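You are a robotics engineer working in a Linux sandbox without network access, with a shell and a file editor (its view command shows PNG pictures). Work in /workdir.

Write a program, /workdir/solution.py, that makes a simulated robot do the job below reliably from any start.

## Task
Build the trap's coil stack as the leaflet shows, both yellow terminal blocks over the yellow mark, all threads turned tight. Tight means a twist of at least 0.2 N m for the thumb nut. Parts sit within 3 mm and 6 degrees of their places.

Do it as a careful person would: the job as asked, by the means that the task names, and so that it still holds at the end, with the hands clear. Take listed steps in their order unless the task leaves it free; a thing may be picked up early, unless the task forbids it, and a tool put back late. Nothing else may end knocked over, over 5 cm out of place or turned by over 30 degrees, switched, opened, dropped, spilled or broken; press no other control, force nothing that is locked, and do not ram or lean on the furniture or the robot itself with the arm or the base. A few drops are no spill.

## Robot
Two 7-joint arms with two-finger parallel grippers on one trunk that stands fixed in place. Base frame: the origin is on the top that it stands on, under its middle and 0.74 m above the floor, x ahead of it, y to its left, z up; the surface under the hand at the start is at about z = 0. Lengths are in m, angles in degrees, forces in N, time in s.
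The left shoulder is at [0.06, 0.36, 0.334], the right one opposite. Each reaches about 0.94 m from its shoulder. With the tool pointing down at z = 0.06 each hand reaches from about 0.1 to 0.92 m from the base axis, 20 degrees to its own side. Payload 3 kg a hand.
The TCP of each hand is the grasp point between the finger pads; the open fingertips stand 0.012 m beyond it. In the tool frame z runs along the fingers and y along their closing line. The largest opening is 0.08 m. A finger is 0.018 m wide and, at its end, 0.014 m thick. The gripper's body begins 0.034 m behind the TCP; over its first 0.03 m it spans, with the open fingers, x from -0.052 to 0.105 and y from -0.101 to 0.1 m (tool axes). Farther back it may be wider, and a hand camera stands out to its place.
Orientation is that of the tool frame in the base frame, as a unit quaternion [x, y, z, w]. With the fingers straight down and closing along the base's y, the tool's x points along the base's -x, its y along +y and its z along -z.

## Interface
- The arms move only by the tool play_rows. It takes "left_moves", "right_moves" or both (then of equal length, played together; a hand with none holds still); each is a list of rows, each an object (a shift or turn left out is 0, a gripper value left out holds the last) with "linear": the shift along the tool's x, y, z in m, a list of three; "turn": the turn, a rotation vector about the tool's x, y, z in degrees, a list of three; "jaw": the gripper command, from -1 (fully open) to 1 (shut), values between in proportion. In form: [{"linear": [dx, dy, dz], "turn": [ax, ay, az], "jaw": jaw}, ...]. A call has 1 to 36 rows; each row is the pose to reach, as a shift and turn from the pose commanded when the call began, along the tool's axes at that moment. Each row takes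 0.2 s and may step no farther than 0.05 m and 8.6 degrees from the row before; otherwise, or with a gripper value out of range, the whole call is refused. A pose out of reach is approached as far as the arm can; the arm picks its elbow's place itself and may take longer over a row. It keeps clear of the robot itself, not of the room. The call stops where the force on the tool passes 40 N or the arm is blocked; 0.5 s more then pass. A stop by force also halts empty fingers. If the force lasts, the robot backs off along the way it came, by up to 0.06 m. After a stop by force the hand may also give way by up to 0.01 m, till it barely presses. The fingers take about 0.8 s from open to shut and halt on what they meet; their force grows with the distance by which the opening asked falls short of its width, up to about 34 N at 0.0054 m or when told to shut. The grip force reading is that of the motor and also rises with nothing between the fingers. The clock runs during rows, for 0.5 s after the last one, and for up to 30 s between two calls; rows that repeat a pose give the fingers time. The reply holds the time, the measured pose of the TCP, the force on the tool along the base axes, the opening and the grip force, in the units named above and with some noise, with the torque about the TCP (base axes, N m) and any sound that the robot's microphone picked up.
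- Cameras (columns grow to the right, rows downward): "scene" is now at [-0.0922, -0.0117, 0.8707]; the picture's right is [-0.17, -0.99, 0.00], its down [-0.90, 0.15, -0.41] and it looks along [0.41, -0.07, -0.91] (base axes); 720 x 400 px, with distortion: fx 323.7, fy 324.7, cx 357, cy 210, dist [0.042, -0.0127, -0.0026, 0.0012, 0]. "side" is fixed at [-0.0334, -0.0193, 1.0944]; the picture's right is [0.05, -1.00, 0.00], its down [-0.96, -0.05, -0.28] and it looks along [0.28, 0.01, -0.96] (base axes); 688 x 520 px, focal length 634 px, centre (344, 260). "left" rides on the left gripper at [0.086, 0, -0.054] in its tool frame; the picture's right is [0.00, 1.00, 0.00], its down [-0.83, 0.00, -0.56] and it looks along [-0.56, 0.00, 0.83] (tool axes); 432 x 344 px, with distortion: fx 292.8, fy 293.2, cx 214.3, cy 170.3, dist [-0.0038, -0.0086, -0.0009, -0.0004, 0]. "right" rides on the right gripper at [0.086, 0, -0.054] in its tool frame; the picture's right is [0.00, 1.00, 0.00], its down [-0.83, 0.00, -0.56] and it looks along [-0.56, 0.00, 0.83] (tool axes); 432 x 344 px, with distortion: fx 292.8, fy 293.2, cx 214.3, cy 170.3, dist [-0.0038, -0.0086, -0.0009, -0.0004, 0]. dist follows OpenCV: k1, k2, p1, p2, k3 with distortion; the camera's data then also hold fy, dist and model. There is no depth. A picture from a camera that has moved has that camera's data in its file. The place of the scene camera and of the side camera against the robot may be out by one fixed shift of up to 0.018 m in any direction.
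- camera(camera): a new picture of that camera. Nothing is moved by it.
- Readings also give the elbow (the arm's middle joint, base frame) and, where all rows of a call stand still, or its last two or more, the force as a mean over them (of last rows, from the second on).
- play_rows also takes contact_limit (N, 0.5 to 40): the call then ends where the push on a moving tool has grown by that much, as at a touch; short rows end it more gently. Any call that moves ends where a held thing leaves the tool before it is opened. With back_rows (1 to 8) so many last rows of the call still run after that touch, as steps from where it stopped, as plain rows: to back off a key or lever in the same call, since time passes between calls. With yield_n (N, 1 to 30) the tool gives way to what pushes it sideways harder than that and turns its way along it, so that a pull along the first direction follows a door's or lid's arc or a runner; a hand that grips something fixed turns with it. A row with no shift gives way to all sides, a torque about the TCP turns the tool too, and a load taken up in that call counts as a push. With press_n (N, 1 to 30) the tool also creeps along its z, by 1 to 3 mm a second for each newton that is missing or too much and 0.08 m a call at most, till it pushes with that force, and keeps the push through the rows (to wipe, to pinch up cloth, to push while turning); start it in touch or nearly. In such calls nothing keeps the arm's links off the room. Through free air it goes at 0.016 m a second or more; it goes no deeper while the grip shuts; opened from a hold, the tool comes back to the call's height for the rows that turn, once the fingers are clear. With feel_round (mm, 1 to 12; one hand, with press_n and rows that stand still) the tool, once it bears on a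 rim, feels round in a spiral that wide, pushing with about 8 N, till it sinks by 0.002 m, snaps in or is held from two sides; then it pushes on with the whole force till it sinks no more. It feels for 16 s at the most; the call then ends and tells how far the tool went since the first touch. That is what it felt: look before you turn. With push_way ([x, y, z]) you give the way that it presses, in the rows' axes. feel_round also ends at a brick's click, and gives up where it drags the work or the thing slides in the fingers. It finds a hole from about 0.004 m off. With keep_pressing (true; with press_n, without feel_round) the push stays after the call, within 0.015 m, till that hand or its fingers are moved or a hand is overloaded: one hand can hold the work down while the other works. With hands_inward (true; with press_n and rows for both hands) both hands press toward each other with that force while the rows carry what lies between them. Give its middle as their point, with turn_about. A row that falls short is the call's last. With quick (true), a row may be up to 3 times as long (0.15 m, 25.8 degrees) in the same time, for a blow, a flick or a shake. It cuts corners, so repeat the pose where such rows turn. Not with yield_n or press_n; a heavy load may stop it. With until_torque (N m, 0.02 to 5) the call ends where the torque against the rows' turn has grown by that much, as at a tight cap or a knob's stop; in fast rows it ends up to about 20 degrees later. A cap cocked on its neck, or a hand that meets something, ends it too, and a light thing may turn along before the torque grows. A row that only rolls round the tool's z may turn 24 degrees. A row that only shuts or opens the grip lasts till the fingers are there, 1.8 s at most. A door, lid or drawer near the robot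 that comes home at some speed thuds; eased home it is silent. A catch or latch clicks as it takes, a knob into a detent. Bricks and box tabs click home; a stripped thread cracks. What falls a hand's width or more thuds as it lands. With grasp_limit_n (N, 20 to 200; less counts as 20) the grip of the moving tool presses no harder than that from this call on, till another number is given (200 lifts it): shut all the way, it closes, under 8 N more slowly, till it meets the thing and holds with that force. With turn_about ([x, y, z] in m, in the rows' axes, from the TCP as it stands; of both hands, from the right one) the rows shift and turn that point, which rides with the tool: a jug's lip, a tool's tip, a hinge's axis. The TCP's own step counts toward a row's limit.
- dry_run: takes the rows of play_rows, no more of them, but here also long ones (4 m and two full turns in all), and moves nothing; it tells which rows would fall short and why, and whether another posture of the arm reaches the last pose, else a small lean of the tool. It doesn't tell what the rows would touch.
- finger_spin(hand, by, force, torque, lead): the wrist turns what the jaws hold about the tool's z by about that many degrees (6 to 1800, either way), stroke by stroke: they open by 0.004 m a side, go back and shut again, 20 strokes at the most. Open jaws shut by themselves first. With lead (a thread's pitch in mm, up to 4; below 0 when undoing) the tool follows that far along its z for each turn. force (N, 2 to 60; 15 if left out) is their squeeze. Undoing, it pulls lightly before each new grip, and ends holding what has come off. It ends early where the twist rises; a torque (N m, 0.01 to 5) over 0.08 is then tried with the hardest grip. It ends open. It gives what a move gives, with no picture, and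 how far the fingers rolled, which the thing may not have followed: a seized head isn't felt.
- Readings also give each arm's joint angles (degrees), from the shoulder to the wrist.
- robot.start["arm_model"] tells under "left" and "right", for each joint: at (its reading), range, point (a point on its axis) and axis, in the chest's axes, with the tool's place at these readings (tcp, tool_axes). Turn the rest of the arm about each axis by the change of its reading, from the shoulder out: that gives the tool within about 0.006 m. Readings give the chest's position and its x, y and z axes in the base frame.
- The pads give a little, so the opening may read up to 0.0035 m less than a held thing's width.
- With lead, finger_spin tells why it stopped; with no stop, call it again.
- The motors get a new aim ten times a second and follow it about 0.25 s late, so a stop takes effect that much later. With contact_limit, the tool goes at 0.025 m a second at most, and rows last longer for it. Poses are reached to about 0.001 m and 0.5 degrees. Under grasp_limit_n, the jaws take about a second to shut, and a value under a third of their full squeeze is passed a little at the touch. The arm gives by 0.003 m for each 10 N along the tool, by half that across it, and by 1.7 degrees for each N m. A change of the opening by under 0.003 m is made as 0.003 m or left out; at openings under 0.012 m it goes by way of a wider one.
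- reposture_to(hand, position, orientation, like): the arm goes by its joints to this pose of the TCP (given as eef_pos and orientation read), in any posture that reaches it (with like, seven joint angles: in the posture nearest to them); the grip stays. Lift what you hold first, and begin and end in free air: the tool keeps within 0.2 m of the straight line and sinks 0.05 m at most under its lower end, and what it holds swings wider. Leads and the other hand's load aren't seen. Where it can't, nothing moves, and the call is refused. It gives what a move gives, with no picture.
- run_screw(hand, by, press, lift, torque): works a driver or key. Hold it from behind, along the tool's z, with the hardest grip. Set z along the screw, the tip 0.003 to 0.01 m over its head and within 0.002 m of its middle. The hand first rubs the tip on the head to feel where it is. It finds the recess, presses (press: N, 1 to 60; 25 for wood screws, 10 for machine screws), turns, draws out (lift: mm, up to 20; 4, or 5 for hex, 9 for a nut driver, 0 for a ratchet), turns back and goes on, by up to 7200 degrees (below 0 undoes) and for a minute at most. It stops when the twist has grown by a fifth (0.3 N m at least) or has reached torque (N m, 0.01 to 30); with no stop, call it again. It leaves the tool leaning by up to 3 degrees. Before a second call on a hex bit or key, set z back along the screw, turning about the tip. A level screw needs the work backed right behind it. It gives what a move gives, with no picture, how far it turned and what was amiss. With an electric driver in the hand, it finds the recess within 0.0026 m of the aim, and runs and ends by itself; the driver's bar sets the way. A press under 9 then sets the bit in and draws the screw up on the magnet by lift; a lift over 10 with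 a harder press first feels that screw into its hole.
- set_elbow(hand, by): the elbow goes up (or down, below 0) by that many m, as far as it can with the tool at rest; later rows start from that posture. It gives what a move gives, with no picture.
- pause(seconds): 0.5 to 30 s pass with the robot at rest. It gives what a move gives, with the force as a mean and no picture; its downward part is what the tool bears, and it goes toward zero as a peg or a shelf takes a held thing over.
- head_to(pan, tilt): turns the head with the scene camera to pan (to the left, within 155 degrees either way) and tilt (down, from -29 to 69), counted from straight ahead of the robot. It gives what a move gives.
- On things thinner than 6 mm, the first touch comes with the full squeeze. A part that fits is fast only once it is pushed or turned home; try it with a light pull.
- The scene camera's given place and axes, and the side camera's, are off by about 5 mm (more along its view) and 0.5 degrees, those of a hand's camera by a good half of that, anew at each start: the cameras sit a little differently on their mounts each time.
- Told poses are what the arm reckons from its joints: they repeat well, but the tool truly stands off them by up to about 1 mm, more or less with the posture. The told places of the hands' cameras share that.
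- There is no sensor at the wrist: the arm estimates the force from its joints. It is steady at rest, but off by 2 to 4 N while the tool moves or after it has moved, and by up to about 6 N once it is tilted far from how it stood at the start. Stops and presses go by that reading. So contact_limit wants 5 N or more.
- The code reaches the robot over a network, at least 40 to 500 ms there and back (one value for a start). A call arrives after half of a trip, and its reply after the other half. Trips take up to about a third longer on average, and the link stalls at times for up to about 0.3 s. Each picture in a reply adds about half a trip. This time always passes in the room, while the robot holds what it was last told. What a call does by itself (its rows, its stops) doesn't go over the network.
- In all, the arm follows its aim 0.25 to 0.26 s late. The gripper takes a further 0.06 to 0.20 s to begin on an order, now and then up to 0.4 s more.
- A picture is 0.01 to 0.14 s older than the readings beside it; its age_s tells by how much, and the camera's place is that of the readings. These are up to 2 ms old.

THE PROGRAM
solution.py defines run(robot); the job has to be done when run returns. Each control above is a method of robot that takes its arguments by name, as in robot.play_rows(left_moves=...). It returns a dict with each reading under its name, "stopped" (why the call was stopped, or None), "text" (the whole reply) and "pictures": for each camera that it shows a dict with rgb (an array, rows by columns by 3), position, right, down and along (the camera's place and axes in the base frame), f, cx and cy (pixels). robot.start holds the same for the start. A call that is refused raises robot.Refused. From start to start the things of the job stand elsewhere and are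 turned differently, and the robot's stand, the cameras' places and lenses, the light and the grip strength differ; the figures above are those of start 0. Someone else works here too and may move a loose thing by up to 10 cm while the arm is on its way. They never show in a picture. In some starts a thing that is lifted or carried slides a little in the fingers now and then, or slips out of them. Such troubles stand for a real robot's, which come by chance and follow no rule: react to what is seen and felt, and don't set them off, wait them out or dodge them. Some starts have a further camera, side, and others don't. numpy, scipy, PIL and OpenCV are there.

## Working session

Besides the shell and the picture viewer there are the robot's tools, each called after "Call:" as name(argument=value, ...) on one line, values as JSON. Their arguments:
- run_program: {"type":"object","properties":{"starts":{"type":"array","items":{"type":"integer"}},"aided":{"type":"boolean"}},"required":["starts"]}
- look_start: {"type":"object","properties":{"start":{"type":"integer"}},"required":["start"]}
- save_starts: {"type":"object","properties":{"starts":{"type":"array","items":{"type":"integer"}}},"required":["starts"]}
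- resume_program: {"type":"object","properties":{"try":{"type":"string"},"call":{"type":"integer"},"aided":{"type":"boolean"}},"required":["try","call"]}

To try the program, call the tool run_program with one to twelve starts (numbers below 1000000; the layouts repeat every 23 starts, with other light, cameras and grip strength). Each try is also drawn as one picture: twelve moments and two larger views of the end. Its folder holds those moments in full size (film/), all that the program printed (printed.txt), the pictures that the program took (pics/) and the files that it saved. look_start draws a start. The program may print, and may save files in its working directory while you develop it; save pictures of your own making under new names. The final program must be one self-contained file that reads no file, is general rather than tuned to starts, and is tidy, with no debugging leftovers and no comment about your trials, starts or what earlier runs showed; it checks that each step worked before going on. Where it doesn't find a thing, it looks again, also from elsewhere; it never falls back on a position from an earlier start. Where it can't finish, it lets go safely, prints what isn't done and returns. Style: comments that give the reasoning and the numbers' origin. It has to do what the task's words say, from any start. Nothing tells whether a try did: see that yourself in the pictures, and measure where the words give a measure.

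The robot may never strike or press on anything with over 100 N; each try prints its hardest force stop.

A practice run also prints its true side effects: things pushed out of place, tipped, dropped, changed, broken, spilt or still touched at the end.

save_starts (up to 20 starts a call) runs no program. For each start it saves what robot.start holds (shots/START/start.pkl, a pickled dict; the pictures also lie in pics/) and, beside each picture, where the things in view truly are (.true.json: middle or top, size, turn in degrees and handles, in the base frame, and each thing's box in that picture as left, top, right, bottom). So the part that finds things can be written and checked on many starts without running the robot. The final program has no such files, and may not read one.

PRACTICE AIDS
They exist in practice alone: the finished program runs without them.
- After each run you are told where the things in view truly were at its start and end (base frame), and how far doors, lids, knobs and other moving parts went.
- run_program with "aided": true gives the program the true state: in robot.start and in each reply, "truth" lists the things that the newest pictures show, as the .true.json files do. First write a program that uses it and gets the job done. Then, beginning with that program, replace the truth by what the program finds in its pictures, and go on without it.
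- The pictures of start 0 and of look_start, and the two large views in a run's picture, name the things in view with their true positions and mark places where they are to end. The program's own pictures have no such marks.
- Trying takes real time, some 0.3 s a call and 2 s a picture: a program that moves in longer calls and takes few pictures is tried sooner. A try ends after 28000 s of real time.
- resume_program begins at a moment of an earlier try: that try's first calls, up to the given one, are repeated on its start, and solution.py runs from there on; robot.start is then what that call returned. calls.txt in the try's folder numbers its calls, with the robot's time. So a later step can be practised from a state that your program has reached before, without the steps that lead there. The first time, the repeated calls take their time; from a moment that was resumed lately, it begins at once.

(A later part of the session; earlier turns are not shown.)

```bash
cd /workdir; cat src/50_bench.py
```

```text
# ---------------------------------------------------------------- knowing what is where

class Bench:
    """What is known of the table, and the moves that serve to find it out."""

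    def __init__(self, robot):
        readings = dict(robot.start)
        self.arms = [Arm(robot, readings, name) for name in ("left", "right")]
        self.active = None  # one arm works at a time
        self.base = self.leaflet = None
        self.head_error = np.zeros(3)  # the shift that sets the head's camera right
        self.loose, self.built = [], []
        self.last_seen = None  # where to begin looking for a part that has gone missing
        self.sides = itertools.count()  # each search looks from another side than the last
        self.rng = np.random.default_rng(0)

    def wall(self):
        """The base is fixed to the bench. A duct on the wall runs 0.4 m behind it, with tools under it."""
        return [block(self.base @ shift(0, 0.885, 0), (2.0, 0.5, 2.0)), block(self.base @ shift(0, 0.365, 0), (2.0, 0.05, 0.07))]

    def fixtures(self):
        """Blocks for the leaflet, the wall behind it, the base and what is built on it."""
        if self.leaflet is None:  # until it has been seen, anything ahead may be as high as it is
            return [block(shift(0.9, 0, 0), (0.65, 1.0, 0.255))] + (self.wall() if self.base is not None else [])
        board = LEAFLET[0]
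        # The rods count as thin: the gripper is narrower where it passes them than its balls are.
        return ([block(self.leaflet @ LEAFLET_LEAN @ shift(*board.middle), board.half + 0.008),
                 block(self.leaflet @ shift(0, 0.17, 0), (0.215, 0.03, 0.265)),
                 block(self.base, (0.09, 0.075, BASE_TOP * MM)), *self.wall()]
                + [block(self.base @ shift(x * MM, y * MM), (0, 0, ROD_TOP * MM), 1 * MM) for x, y in RODS]
                + [each for part in self.built for each in blocks_of(Thing(part.kind, self.base @ part.pose))])

    def screens(self):
        return [solid.screen(part.pose) for part in self.built for solid in part.kind.solids]

    def space(self, arm, opening=None, held=None, without=None):
        other = next(each for each in self.arms if each is not arm)
        blocks = self.fixtures() + [each for thing in self.loose if thing is not without for each in blocks_of(thing)[:2]]
        posture = other.parked if other is self.active else other.joints()
        return Space(arm.linkage, blocks, other.blocks(posture), opening or arm.opening, held, arm.barred)

    def travel(self, arm, joints):
        """Takes an arm to a posture, by another way if the robot refuses the first."""
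        if self.active not in (None, arm):
            self.travel(self.active, self.active.parked)
        self.active = arm
        for attempt in range(3):
            path = self.space(arm, held=arm.held).route(arm.joints(), joints, self.rng, direct=attempt == 0)
            if path is None:
                break
            if all(arm.swing(posture) for posture in path[1:]):
                return
        arm.barred.append(arm.linkage.tool(joints))
        raise Trouble(f"no way was found for the {arm.name} arm")

    def park(self):
        for arm in self.arms:
            if np.abs(arm.joints() - arm.parked).max() > 5:
                self.travel(arm, arm.parked)
                self.active = None

    def viewpoints(self, arm, spot, distance):
        """Postures that give the arm's camera a clear view of a spot: (cost, joints, heading), best first."""
        space = self.space(arm)
        sight = arm.camera[:3, :3] @ [0, -0.12, 1]  # above the picture's middle, clear of the fingers
        found = []
        for tilt, yaw in itertools.product((0, 25), range(0, 360, 30)):
            pose = turn("z", yaw) @ DOWN @ turn("y", tilt)
            eye = spot - pose[:3, :3] @ sight * distance
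            pose[:3, 3] = eye - pose[:3, :3] @ arm.camera[:3, 3]
            line = np.linspace(spot, eye, 12)[4:]
            if distances(line, POST + pedestal(1) + pedestal(-1) + self.fixtures()[:1]).min() > 0.025:
                option = space.reach(pose, pose, arm.joints())
                if option:
                    found.append((option[0] + tilt / 100 + 0.5 * (arm is not self.active), option[1], yaw))
        return sorted(found, key=lambda each: each[0])

    def on_mat(self, places):
        """The mat is 1.4 m wide, and is free up to the tools by the wall; the arms' feet stand on it."""
        x, y = places[:, 0] - 0.06, np.abs(np.abs(places[:, 1]) - 0.36)
        feet = (np.hypot(x, y) < 0.08) | (x < 0.04) & (y < 0.12)
        return (np.abs(apply(inv(self.base), places)[:, :2] - [0, -0.05]) < [0.69, 0.37]).all(1) & ~feet

    def note(self, view, kinds):
        """Brings the list of loose parts up to date from a picture. Gives those that it shows."""
        view.cover(apply(self.leaflet @ LEAFLET_LEAN, LEAFLET[0].corners() * [1.06, 1.04, 1]))
        for solid in BASE.solids + self.screens():
            view.cover(apply(self.base, solid.corners()))
        view.keep_to(self.on_mat)
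        # A piece of a part that is half out of sight can pass for a smaller part.
        cut = [thing for thing in self.loose if not view.shows(apply(thing.pose, thing.kind.corners)).all()]
        seen = [thing for thing in (sightings(view, kinds) if view.open.any() else [])
                if not any(other.kind.radius > thing.kind.radius and other.holds(thing) for other in cut)]
        for kind in kinds:
            new = [thing for thing in seen if thing.kind is kind]
            old = [thing for thing in self.loose if thing.kind is kind and not any(each.holds(thing) for each in seen)
                   and all(apart(thing.middle(), each.middle()) > 0.035 for each in new)]
            old.sort(key=lambda thing: view.shows(thing.middle()[None, :3, 3])[0])  # missed here: doubtful
            left = kind.count - sum(part.kind is kind for part in self.built)
            self.loose = [thing for thing in self.loose if thing.kind is not kind] + (new + old)[:left + 1]
        return seen

    def wanted(self):
        return [kind for kind in KINDS if sum(part.kind is kind for part in self.built) < kind.count]

    def head_view(self):
        view = View(self.arms[0].call("camera", camera="scene")["pictures"]["scene"])
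        view.pose[:3, 3] += self.head_error
        return view

    def find_base(self, view):
        """Notes the base if the picture shows it, and with it where the arms can wait clear of the wall."""
        bases = sightings(view, [BASE])
        if bases:
            self.base = bases[0].pose
            for arm in self.arms:
                postures = FOLDED + np.outer([0, 10, -10, 20, -20, 30, -30, 45, -45], np.eye(7)[0])
                room = Space(arm.linkage, self.wall(), [], 0.08).room(postures)[0]
                arm.parked = postures[np.minimum(room, 0.02).argmax()]
        return bool(bases)

    def survey(self):
        """Finds the base, the leaflet and the parts, and sets the cameras right against the base."""
        self.find_base(self.head_view())
        for pan in (None, 0, 25, -25):
            self.park()
            if pan is not None:
                self.arms[0].call("head_to", pan=pan, tilt=64)
            view = self.head_view()
            leaflet = find_leaflet(view)
            if self.find_base(view) and leaflet is not None:
                break
        else:
            raise Trouble("the base and the leaflet were not found")
        self.leaflet, by_head = leaflet, self.base
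        for arm in self.arms:
            self.calibrate(arm)
        self.head_error = self.base[:3, 3] - by_head[:3, 3]
        self.leaflet = shift(*self.head_error) @ leaflet
        view.pose[:3, 3] += self.head_error
        self.note(view, KINDS)

    def calibrate(self, arm):
        """Finds how a hand's camera truly sits, from views of the bare base from three sides.

        An error in the camera's place turns with the hand, while the base stays put."""
        views, poses, headings = [], [], []
        for distance in (0.32, 0.25, 0.28, 0.3, 0.34, 0.27):
            options = self.viewpoints(arm, self.base[:3, 3] + [0, 0, 0.03], distance)
            if not options:
                continue
            _, joints, yaw = min(options, key=lambda each: each[0] + sum(
                3 * math.exp(-(wrap(each[2] - other) / 70) ** 2) for other in headings))
            self.travel(arm, joints)
            view = arm.view()
            headings.append(yaw)
            found = [thing.pose for thing in sightings(view, [BASE]) if apart(thing.pose, self.base) < 0.12]
            if not found:
                continue
            views, poses = views + [view], poses + found[:1]
            if len(views) < 3:
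                continue
            guess = level(*np.mean(poses, 0)[:2, 3], 0, heading(np.mean(poses, 0)))
            numbers, share = fit(views, BASE.solids, lambda n, each: inv(each.told @ nudge(n[:6])) @ guess @ nudge(n[6:]),
                                 np.r_[spreads(2.5, 2.5, 5, 0.4, 0.4, 0.4), spreads(5, 5, 0, 0, 0, 1)], 8)
            if share > 0.55:
                arm.mount, arm.base = nudge(numbers[:6]), guess @ nudge(numbers[6:])
                self.base = arm.base
                return
        raise Trouble(f"the {arm.name} hand's camera did not make out the base")

    def look_at(self, spot, distance, choice=0):
        """The arm that sees a spot best and its picture, or None. choice picks another side to look from."""
        for _ in range(3):
            options = [(*option, arm) for arm in self.arms for option in self.viewpoints(arm, spot, distance)]
            if not options:
                break
            best = min(options, key=lambda each: each[0])
            _, joints, _, arm = min(options, key=lambda each: each[0] + abs(wrap(each[2] - best[2] - 110 * choice)) / 60)
            try:
                self.travel(arm, joints)
                return arm, arm.view()
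            except Trouble as trouble:
                print(f"Looking from elsewhere: {trouble}.")
        return None

    def look_for_parts(self, spot, distance=0.3, choice=0):
        look = self.look_at(np.array([*spot[:2], 0]), distance, choice)
        if look:
            self.note(look[1], self.wanted())

    def search_for(self, kind, near):
        """Looks until a part of this kind is seen: near its last place, by the head, then all over."""
        def known():
            return any(thing.kind is kind for thing in self.loose)

        spots = [apply(self.base, np.array([x, y, 0])) for x in np.linspace(-0.52, 0.52, 5) for y in (0.17, -0.04, -0.25)]
        for choice in itertools.islice(self.sides, 3):
            if near is not None and not known():
                self.look_for_parts(near, 0.27, choice)
            if not known():
                self.park()
                self.note(self.head_view(), self.wanted())
            todo = list(spots)
            while todo and not known():
                here = (self.active or self.arms[0]).pose()[:3, 3]
                self.look_for_parts(todo.pop(np.linalg.norm(todo - here, axis=1).argmin()), 0.36, choice)
            if known():
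                return
        raise Trouble(f"no {kind.name} was found")
```

```bash
cd /workdir; cat src/60_job.py; cat dev/wrap.py
```

```text
# ---------------------------------------------------------------- building

LIFT = 0.07  # the hand looks at a part from this far over its grip, and lifts it that far
HOVER = ROD_TOP * MM + 0.02  # the height of a part's underside for the last look at the rods
# The hand stands upright if it can; leaning, it gets at parts beside the robot's own columns.
# Below 0 it leans toward its camera, which soon meets the table.
TILTS = (0, 15, -15, -23, 30, -30, 45, -45, 55)

Pick = collections.namedtuple("Pick", "cost arm thing tilt grasp held joints")
Entry = collections.namedtuple("Entry", "cost joints place drop")


def grasps(thing, tilt):
    """The ways to take a part with a hand that leans by tilt: the tool's pose, and the part in it."""
    kind, lean = thing.kind, math.radians(abs(tilt))
    if not thing.lying():
        ways = [(thing, 0.0, hand_turn, kind.tips) for hand_turn in kind.hand_turns]
    elif abs(tilt) == 45:  # by either end, leaning so that the hand leans as much once that end is up
        ways = [(Thing(kind, thing.middle() @ turn("x", end) @ shift(z=-kind.half[2])), 0.006, 180 * (tilt < 0), 1.5 * MM)
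                for end in (0, 180)]
    else:
        ways = []
    for part, along, hand_turn, tips in ways:
        # The pads are 17 mm long and 18 mm wide, with their middle 3.5 mm beyond the TCP.
        pads = shift(along, 0, tips + 0.0085 * math.cos(lean) + 0.009 * math.sin(lean))
        grasp = part.footing() @ pads @ turn("z", hand_turn) @ DOWN @ turn("y", tilt) @ shift(z=-0.0035)
        yield grasp, Thing(kind, inv(grasp) @ part.pose)


class Job(Bench):
    """Takes the parts and puts them in their places."""

    def choose_pick(self, things, place, tilts=TILTS):
        """The best way to take one of these parts; if a place is given, with the way on to there."""
        best = None
        for tilt in tilts:
            if best and best.cost < 2.5 + abs(tilt) / 15:  # good enough that more lean cannot pay
                break
            picks = []
            for arm, thing in itertools.product(self.arms, things):
                space = self.space(arm, thing.kind.opening, without=thing)
                for grasp, held in grasps(thing, tilt):
                    found = space.reach(raised(grasp, LIFT), grasp, arm.joints())
                    if found:
                        cost = found[0] + abs(tilt) / 15 + 0.5 * (arm is not self.active) - thing.merit
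                        picks.append(Pick(cost, arm, thing, tilt, grasp, held, found[1]))
            entries = {}
            for pick in sorted(picks, key=lambda each: each.cost):
                if place is not None:
                    # A round part sits alike in all of an arm's grips, so one entry tells for all.
                    key = id(pick) if pick.held.kind.period else (pick.arm, pick.thing.lying())
                    if key not in entries:
                        entries[key] = self.choose_entry(pick.arm, pick.held, place)
                    if entries[key] is None:
                        continue
                    pick = pick._replace(cost=pick.cost + entries[key].cost / 2)
                if best is None or pick.cost < best.cost:
                    best = pick
        return best

    def choose_entry(self, arm, held, place):
        """The best way to bring a held part down to its place, or None.

        A sleeve is let go a little early, before the rod's tip meets the palm. A nut has to sit
        on the hand's axis to be spun."""
        kind = held.kind
        if kind is NUT and slant(DOWN @ held.pose) > 3:
            return None
        space = self.space(arm, kind.opening, held)
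        for drop in (0.006, 0.01, 0.016, 0.024, 0.034) if kind is SLEEVE else (0.0,):
            entries = []
            for angle in range(0, 360, kind.period or 15):
                seat = arm.base @ place @ turn("z", angle) @ inv(held.pose)
                found = space.reach(raised(seat, HOVER - place[2, 3]), raised(seat, drop), arm.joints())
                if found:
                    entries.append(Entry(*found, place @ turn("z", angle), drop))
            if entries:
                return min(entries, key=lambda entry: entry.cost)
        return None

    def take(self, pick):
        """Goes over the part, looks again since it may have been moved, grips it and lifts it."""
        arm, kind = pick.arm, pick.thing.kind
        if abs(arm.opening - kind.opening) > 2 * MM:
            arm.set_jaws(kind.opening)
        self.travel(arm, pick.joints)
        seen = [thing for thing in self.note(arm.view(), self.wanted()) if thing.kind is kind]
        options = [(thing, *way) for thing in seen for way in grasps(thing, pick.tilt)]
        thing, grasp, held = min(options, key=lambda each: size_of(offset(pick.grasp, each[1])), default=[None] * 3)
        arm.barred.append(raised(pick.grasp, LIFT))  # not to be tried again if it fails from here
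        if thing is None or size_of(offset(pick.grasp, grasp)) > 0.03:
            self.loose = [each for each in self.loose if each is not pick.thing]
            raise Trouble(f"the {kind.name} is not where it was")
        if not self.allows(arm, [raised(grasp, LIFT / 2), grasp], without=thing):
            raise Trouble(f"the {kind.name} needs another grip")
        arm.slide(raised(grasp, LIFT / 2))
        if arm.feel(grasp) and arm.feel(grasp):
            raise Trouble(f"the fingers met something over the {kind.name}")
        arm.barred.pop()
        arm.set_jaws(0, grasp_limit_n=20 if kind is CELL else 200)  # glass gets the gentlest grip
        if not arm.grips(kind):
            raise Trouble(f"the jaws shut to {arm.read('finger_gap') / MM:.0f} mm, which is not a {kind.name}")
        arm.held = held
        self.loose.remove(thing)
        if arm.slide(raised(grasp, LIFT)):
            raise Trouble(f"the {kind.name} caught on something")

    def allows(self, arm, poses, opening=None, without=None):
        """Whether the arm can go straight from pose to pose."""
        path = arm.joints()[None]
        for pose in poses:
            path = np.vstack([path, arm.linkage.follow(path[-1], pose)])
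        return self.space(arm, opening, without=without).allows(path)

    def check_grip(self, arm, view):
        """Measures how the part sits in the fingers. It can slide and turn only between the pads.

        It may have slid farther than a fit reaches, so the fit starts from several places."""
        tool, held = arm.pose(), arm.held
        grooved = not held.kind.period and slant(DOWN @ held.pose) < 5  # the pads' grooves centre it
        spread = spreads(0.15, 0.3, 2, 0.3, 0.3, 0) if grooved else spreads(2, 0.3, 1, 0.3, 1.5, 0.7)
        pose, share = refine(view, held.kind.solids, tool @ held.pose, spread, 2.5 * MM, tool)
        if share < 0.6:
            starts = [shift(x * MM, 0, z * MM) @ turn("y", pitch) @ held.pose
                      for x, z, pitch in itertools.product((0, -4, 4, -9, 9), (0, -4, 4), (0, -7, 7))]
            other = max((refine(view, held.kind.solids, tool @ start, spread, 2.5 * MM, tool) for start in starts),
                        key=lambda each: each[1])
            if other[1] > share + 0.1:
                pose, share = other
        if share < 0.45:
            raise Trouble(f"the {held.kind.name} cannot be made out in the fingers")
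        held.pose = inv(tool) @ pose
        view.cover(apply(pose, held.kind.corners))

    def check_base(self, arm, view):
        """The base's pose as seen from here, since the arm's own error changes with its posture."""
        pose, share = refine(view, BASE.solids + self.screens(), arm.base, spreads(1.5, 1.5, 0.5, 0, 0, 0.3), 3.5 * MM)
        return pose if share > 0.5 else arm.base

    def put(self, arm, entry):
        """Brings the held part over the rods, aims it by sight and lowers it by feel."""
        kind = arm.held.kind
        self.travel(arm, entry.joints)
        over = HOVER - entry.place[2, 3]
        for _ in range(3):
            view = arm.view()
            self.check_grip(arm, view)
            seat = self.check_base(arm, view) @ entry.place @ inv(arm.held.pose)
            if not self.allows(arm, [raised(seat, over - 0.015), raised(seat, entry.drop)], kind.opening):
                raise Trouble(f"the {kind.name} cannot go on as it is held")
            if self.lower(arm, seat, entry):
                break
            print(f"The {kind.name} did not go on; aiming anew.")
            arm.slide(raised(arm.aim, seat[2, 3] + over - arm.aim[2, 3]))
        else:
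            raise Trouble(f"the {kind.name} does not go on")
        arm.held = None
        if kind is NUT:
            self.tighten(arm, seat)
        arm.set_jaws(kind.opening)
        arm.slide(raised(arm.aim, seat[2, 3] + over - arm.aim[2, 3]))

    def lower(self, arm, seat, entry):
        """Lowers the held part over the rods' tips, or into the pocket, and on to its seat."""
        kind = arm.held.kind
        end = 0.006 if kind is NUT else entry.drop  # a nut's thread takes 6 mm over its seat

        def height():
            return arm.pose()[2, 3] - seat[2, 3]

        def down_to(level, newtons):  # a stop leaves the hand where the rods have drawn it
            return arm.feel(raised(arm.aim, seat[2, 3] + level - arm.aim[2, 3]), newtons)

        if kind is CELL:
            self.tuck(arm, seat)
        else:
            tips = ROD_TOP * MM - entry.place[2, 3]
            arm.slide(raised(seat, tips + 0.005))
            # The rods' tips taper over 3.5 mm; a part that stops on them twice is not over its holes.
            if all(down_to(tips - 0.007, 7) and height() > tips - 0.004 for _ in range(2)):
                if not arm.feel_for_hole():
                    return False
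        for _ in range(5):  # rubbing can stop it on the way
            before = height()
            if not down_to(end - 1 * MM, 7 if kind in (CELL, NUT) else 12) or height() > before - 0.3 * MM:
                break
        return height() < end + 2.5 * MM

    def tuck(self, arm, seat):
        """Starts the cell into its pocket, which is only 2 mm longer than it.

        One end goes in first, well short of its wall, and is drawn up to that wall. The other
        end is then sure to clear its own wall."""
        cell, held = seat @ arm.held.pose, arm.held.pose
        far = -np.sign(held[0, 0])  # the end away from the camera, so that the camera rises
        corner = shift(far * 0.035)

        def tool(along, height, lean):
            return cell @ shift(far * along, 0, height) @ corner @ turn("y", far * lean) @ inv(held @ corner)

        arm.slide(tool(-3 * MM, 0.015, 6))
        if arm.feel(tool(-3 * MM, 0.006, 6)) and arm.aim[2, 3] > tool(-3 * MM, 0.008, 6)[2, 3]:
            return
        arm.slide(tool(4 * MM, 0.006, 6), 0.001, contact_limit=6)
        along = far * (inv(cell @ corner) @ arm.pose() @ held @ corner)[0, 3]
        arm.feel(tool(along - 0.5 * MM, 0.005, 0))

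    def tighten(self, arm, seat):
        """Spins a nut down its M6 thread (1 mm a turn) until it takes half again the 0.2 N m asked for."""
        for _ in range(8):
            stopped = arm.call("finger_spin", hand=arm.name, by=1800, force=15, torque=0.3, lead=1.0)["stopped"]
            arm.aim = arm.pose()
            if "torque" in (stopped or ""):
                return
            # The hand sinks a little faster than the nut, so it is set back before it meets the plate.
            arm.set_jaws(NUT.opening)
            arm.slide(raised(arm.aim, seat[2, 3] + 3 * MM - arm.aim[2, 3]))
        raise Trouble("a nut did not come tight")

    def sits(self, arm, view, part):
        """Whether the picture shows the part in its place."""
        place = self.check_base(arm, view) @ part.pose
        pose, share = refine(view, part.kind.solids, place, spreads(0.7, 0.7, 2, 0.5, 0.5, 0.5), 3 * MM)
        error = offset(place, pose)
        return share > 0.45 and np.linalg.norm(error[:3]) < 3.5 * MM and np.linalg.norm(error[3:]) < math.radians(4)

    def verify(self, arm, part):
        """Checks by sight that a part is in its place, from up to three sides."""
        if self.sits(arm, arm.view(), part):
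            return True
        for choice in (1, 2):
            look = self.look_at(apply(self.base, part.pose[:3, 3]), 0.19, choice)
            if look and self.sits(*look, part):
                return True
        return False

    def set_down(self, arm, place):
        """Puts the held part on a free spot from which an upright hand can take it afresh."""
        held, kind = arm.held, arm.held.kind
        space = self.space(arm, kind.opening, held)
        spots = np.array(list(itertools.product(np.arange(0.24, 0.62, 0.04), np.arange(-0.52, 0.53, 0.04), [0.01])))
        room = distances(spots, space.blocks + space.own + space.other) - kind.radius
        cost = np.linalg.norm(spots - arm.aim[:3, 3], axis=1) - 6 * np.minimum(room, 0.07)
        usable = (room > 0.02) & (apply(inv(self.leaflet), spots)[:, 1] < 0) & self.on_mat(spots)
        for x, y, _ in spots[usable][cost[usable].argsort()]:
            options = []
            for yaw in range(0, 360, 30):
                seat = level(x, y, 0, yaw) @ inv(held.pose)
                found = space.reach(raised(seat, LIFT), seat, arm.joints())
                if found:
                    options.append((*found, seat))
            if not options:
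                continue
            _, joints, seat = min(options, key=lambda each: each[0])
            thing = Thing(kind, seat @ held.pose)
            if place is None or self.choose_pick([thing], place, tilts=[0]):
                break
        else:
            raise Trouble(f"there is no room to set the {kind.name} down")
        self.travel(arm, joints)
        for _ in range(3):  # until the table bears it
            if not arm.feel(raised(seat, -2 * MM)) or arm.aim[2, 3] < seat[2, 3] + 3 * MM:
                break
        arm.held = None
        arm.set_jaws(kind.opening)
        arm.slide(raised(seat, LIFT))
        self.loose.append(thing)

    def rise(self, arm):
        """Goes straight up out of the parts, or off the rods."""
        if arm.held is None and arm.read("finger_force") > 8:
            arm.set_jaws(min(0.08, arm.read("finger_gap") + 0.015))
        near_rods = apart(arm.aim, self.base) < 0.17
        short = (HOVER + 0.03 if near_rods else 0.085) - arm.aim[2, 3]
        if short > 5 * MM:
            arm.slide(raised(arm.aim, short))

    def attempt(self, kind, place):
        """One go at a step. Gives whether the part is then in its place."""
        if not any(thing.kind is kind for thing in self.loose):
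            self.search_for(kind, self.last_seen)
        things = [thing for thing in self.loose if thing.kind is kind]
        pick = self.choose_pick(things, place) or self.choose_pick(things, None)
        if pick is None:
            # What is in the way may be only an old or false sighting, so all that is forgotten.
            self.loose = [each for each in self.loose if apart(each.pose, things[0].pose) > 0.1]
            self.last_seen = things[0].pose[:3, 3]
            for arm in self.arms:
                arm.barred.clear()
            raise Trouble(f"neither arm can reach the {kind.name}")
        self.last_seen = pick.thing.pose[:3, 3]
        self.take(pick)
        entry = self.choose_entry(pick.arm, pick.arm.held, place)
        if entry is None:
            self.set_down(pick.arm, place)
            return False
        self.put(pick.arm, entry)
        if not self.verify(pick.arm, Thing(kind, entry.place)):
            self.last_seen = self.base[:3, 3]
            raise Trouble(f"the {kind.name} does not show in its place")
        return True

    def recover(self, kind, place):
        """Frees the hand after some trouble. Gives whether the part has ended in its place after all."""
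        arm = self.active
        if arm is None:
            return False
        lost, arm.lost_at = arm.lost_at, None
        self.rise(arm)
        if arm.held:
            self.set_down(arm, place)
        elif lost is not None:
            self.last_seen = lost[:3, 3]
            if apart(lost, self.base @ place) < 0.05 and kind is not NUT and self.verify(arm, Thing(kind, place)):
                return True
            self.look_for_parts(self.last_seen)
        return False

    def do_step(self, kind, place):
        self.last_seen, troubled = None, False
        for arm in self.arms:
            arm.barred.clear()
        for _ in range(24):
            try:
                if self.recover(kind, place) if troubled else self.attempt(kind, place):
                    self.built.append(Thing(kind, place))
                    return
                troubled = False
            except Trouble as trouble:
                print(f"Trying again: {trouble}.")
                troubled = True
        raise Trouble(f"the {kind.name} could not be put on")

    def stand_down(self):
        """Leaves nothing in the hands, and takes them out of the way."""
        for _ in range(3):
            try:
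                if self.active and self.base is not None:
                    self.rise(self.active)
                    if self.active.held:
                        self.set_down(self.active, None)
                return self.park()
            except Trouble as trouble:
                print(f"While standing down: {trouble}.")


def run(robot):
    job = Job(robot)
    try:
        job.survey()
        for kind, place in STEPS:
            job.do_step(kind, place)
    except Trouble as trouble:
        print(f"Giving up: {trouble}.")
    job.stand_down()
    missing = [kind.name for kind, _ in STEPS[len(job.built):]]
    print(f"Not put on: {', '.join(missing)}." if missing else "The stack is built and its four nuts are tight.")


# ================================================================ development wrapper
import pickle as _pk, time as _tm, traceback as _tb
np.set_printoptions(precision=2, suppress=True, linewidth=200)
_LOG = open("log.txt", "w"); _S = dict(job=None, n=0, t0=_tm.time(), t=0.0)
def log(*a): print(f"[{_S['t']:6.1f}|{_tm.time()-_S['t0']:6.0f}]", *a, file=_LOG, flush=True)
def six(a, b): return (offset(a, b) * [1e3, 1e3, 1e3, 57.3, 57.3, 57.3]).round(2)
def state(job):
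    return dict(base=job.base, leaflet=job.leaflet, head_error=job.head_error, active=job.active and job.active.name,
                loose=[(t.kind.name, t.pose, t.merit) for t in job.loose], built=[(t.kind.name, t.pose) for t in job.built],
                arms={a.name: dict(mount=a.mount, base=a.base, aim=a.aim, opening=a.opening, held=a.held and (a.held.kind.name, a.held.pose)) for a in job.arms})
def _short(s): return s.replace('the force on the tool changed by as much as was asked', 'TOUCH').split('; the commanded')[0].replace('stopped in ', '').replace(' (left hand)', '').replace(' (right hand)', '')[:140]
class Proxy:
    def __init__(s, r): s._r = r; s.start = r.start; s.Refused = r.Refused
    def __getattr__(s, name):
        def call(**kw):
            try: r = getattr(s._r, name)(**kw)
            except s.Refused as e: log("REFUSED", name, e); raise
            _S['t'] = r.get('time_s', _S['t']); _S['n'] += 1
            if name == 'camera':
                pic = _S['pic'] = r['pictures'][kw['camera']]
                _pk.dump(dict(pic=pic, reply={**{k: v for k, v in _S['job'].arms[0].readings.items() if k != 'pictures'}, **{k: v for k, v in r.items() if k != 'pictures'}}, state=state(_S['job'])), open(f"v{_S['n']:03d}.pkl", 'wb'))
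                log(f"#{_S['n']} camera", kw['camera'])
            else:
                h = kw.get('hand') or ('left' if 'left_moves' in kw else 'right')
                opts = {k: v for k, v in kw.items() if k not in ('hand', 'position', 'orientation', 'like', 'left_moves', 'right_moves')}
                dq = f"dq={np.abs(np.array(r[h+'_joint angles'])-kw['like']).max():.1f} q={np.round(kw['like'])}" if 'like' in kw else ''
                log(f"#{_S['n']} {name[:6]} {h[0]} {opts or ''} p={np.round(np.array(r[h+'_eef_pos'])*1e3,1)} F={r[h+'_contact_force']} gap={r[h+'_finger_gap']*1e3:.1f}/{r[h+'_finger_force']} {dq} {r.get('fingers rolled','')} {_short(r['stopped'] or '')}", *[l for l in r['text'].split('\n') if 'sound' in l or 'heard' in l or 'felt' in l])
            return r
        return call
def _spy(owner, name, show):
    f = getattr(owner, name)
    def g(*a, **k):
        t = _tm.time(); r = f(*a, **k); s = show(r, *a, **k)
        if s is not None: log(f"  {name} ({_tm.time()-t:.1f}s)", s)
        return r
    setattr(owner, name, g)
_refine = refine
def refine(view, solids, pose, spread, leeway, axes=None):
    import sys; r = _refine(view, solids, pose, spread, leeway, axes); who = sys._getframe(1).f_code.co_name
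    if who not in ('candidates','check_grip','<genexpr>','<listcomp>'):
        ax = pose if axes is None else axes
        log(f"  refine {who}", six(ax, r[0] @ inv(pose) @ ax), f"share {r[1]:.2f}")
    return r
_spy(Bench, 'note', lambda r, *a: '; '.join(f"{t.kind.name.split()[0 if 'coil' in t.kind.name or 'clamp' in t.kind.name else -1]}{'(L)' if t.lying() else ''} {t.middle()[0,3]*1e3:.1f},{t.middle()[1,3]*1e3:.1f},{heading(t.footing()):.0f} m{t.merit:.2f}" for t in r))
_spy(Bench, 'calibrate', lambda r, s, arm: f"{arm.name} mount {six(np.eye(4), arm.mount)} base {arm.base[:2,3]*1e3} {heading(arm.base):.2f}")
_spy(Job, 'choose_pick', lambda r, *a, **k: r and f"{r.arm.name} {r.thing.kind.name} at {r.thing.pose[:2,3]*1e3} tilt {r.tilt} cost {r.cost:.2f}")
import sys as _sys
_spy(Job, 'choose_entry', lambda r, *a: None if _sys._getframe(2).f_code.co_name == 'choose_pick' else r and f"cost {r.cost:.2f} turn {heading(r.place):.0f} drop {r.drop}" or 'NONE')
_spy(Space, 'route', lambda r, *a, **k: 'NONE' if r is None else f"{len(r)} postures" if len(r) > 2 else None)
_cg = Job.check_grip
def _cg2(self, arm, view):
    old = arm.held.pose.copy(); _cg(self, arm, view); t = arm.pose()
    sh = _refine(View(_S['pic'], arm.mount), arm.held.kind.solids, t @ arm.held.pose, spreads(0,0,0,0,0,0), 0.001, t)[1]
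    log("  grip", arm.held.kind.name, six(np.eye(4), arm.held.pose @ inv(old)), f"share~{sh:.2f}")
Job.check_grip = _cg2
_print = print
def print(*a, **k):
    _print(*a, **k)
    if 'file' not in k: log("PRINT", *a)
_init = Bench.__init__
def _init2(self, robot): _init(self, robot); _S['job'] = self
Bench.__init__ = _init2
_run = run
def run(robot):
    try: _run(Proxy(robot))
    except Exception: print(_tb.format_exc())
    print(f"end t={_S['t']:.0f} real={_tm.time()-_S['t0']:.0f}")
```

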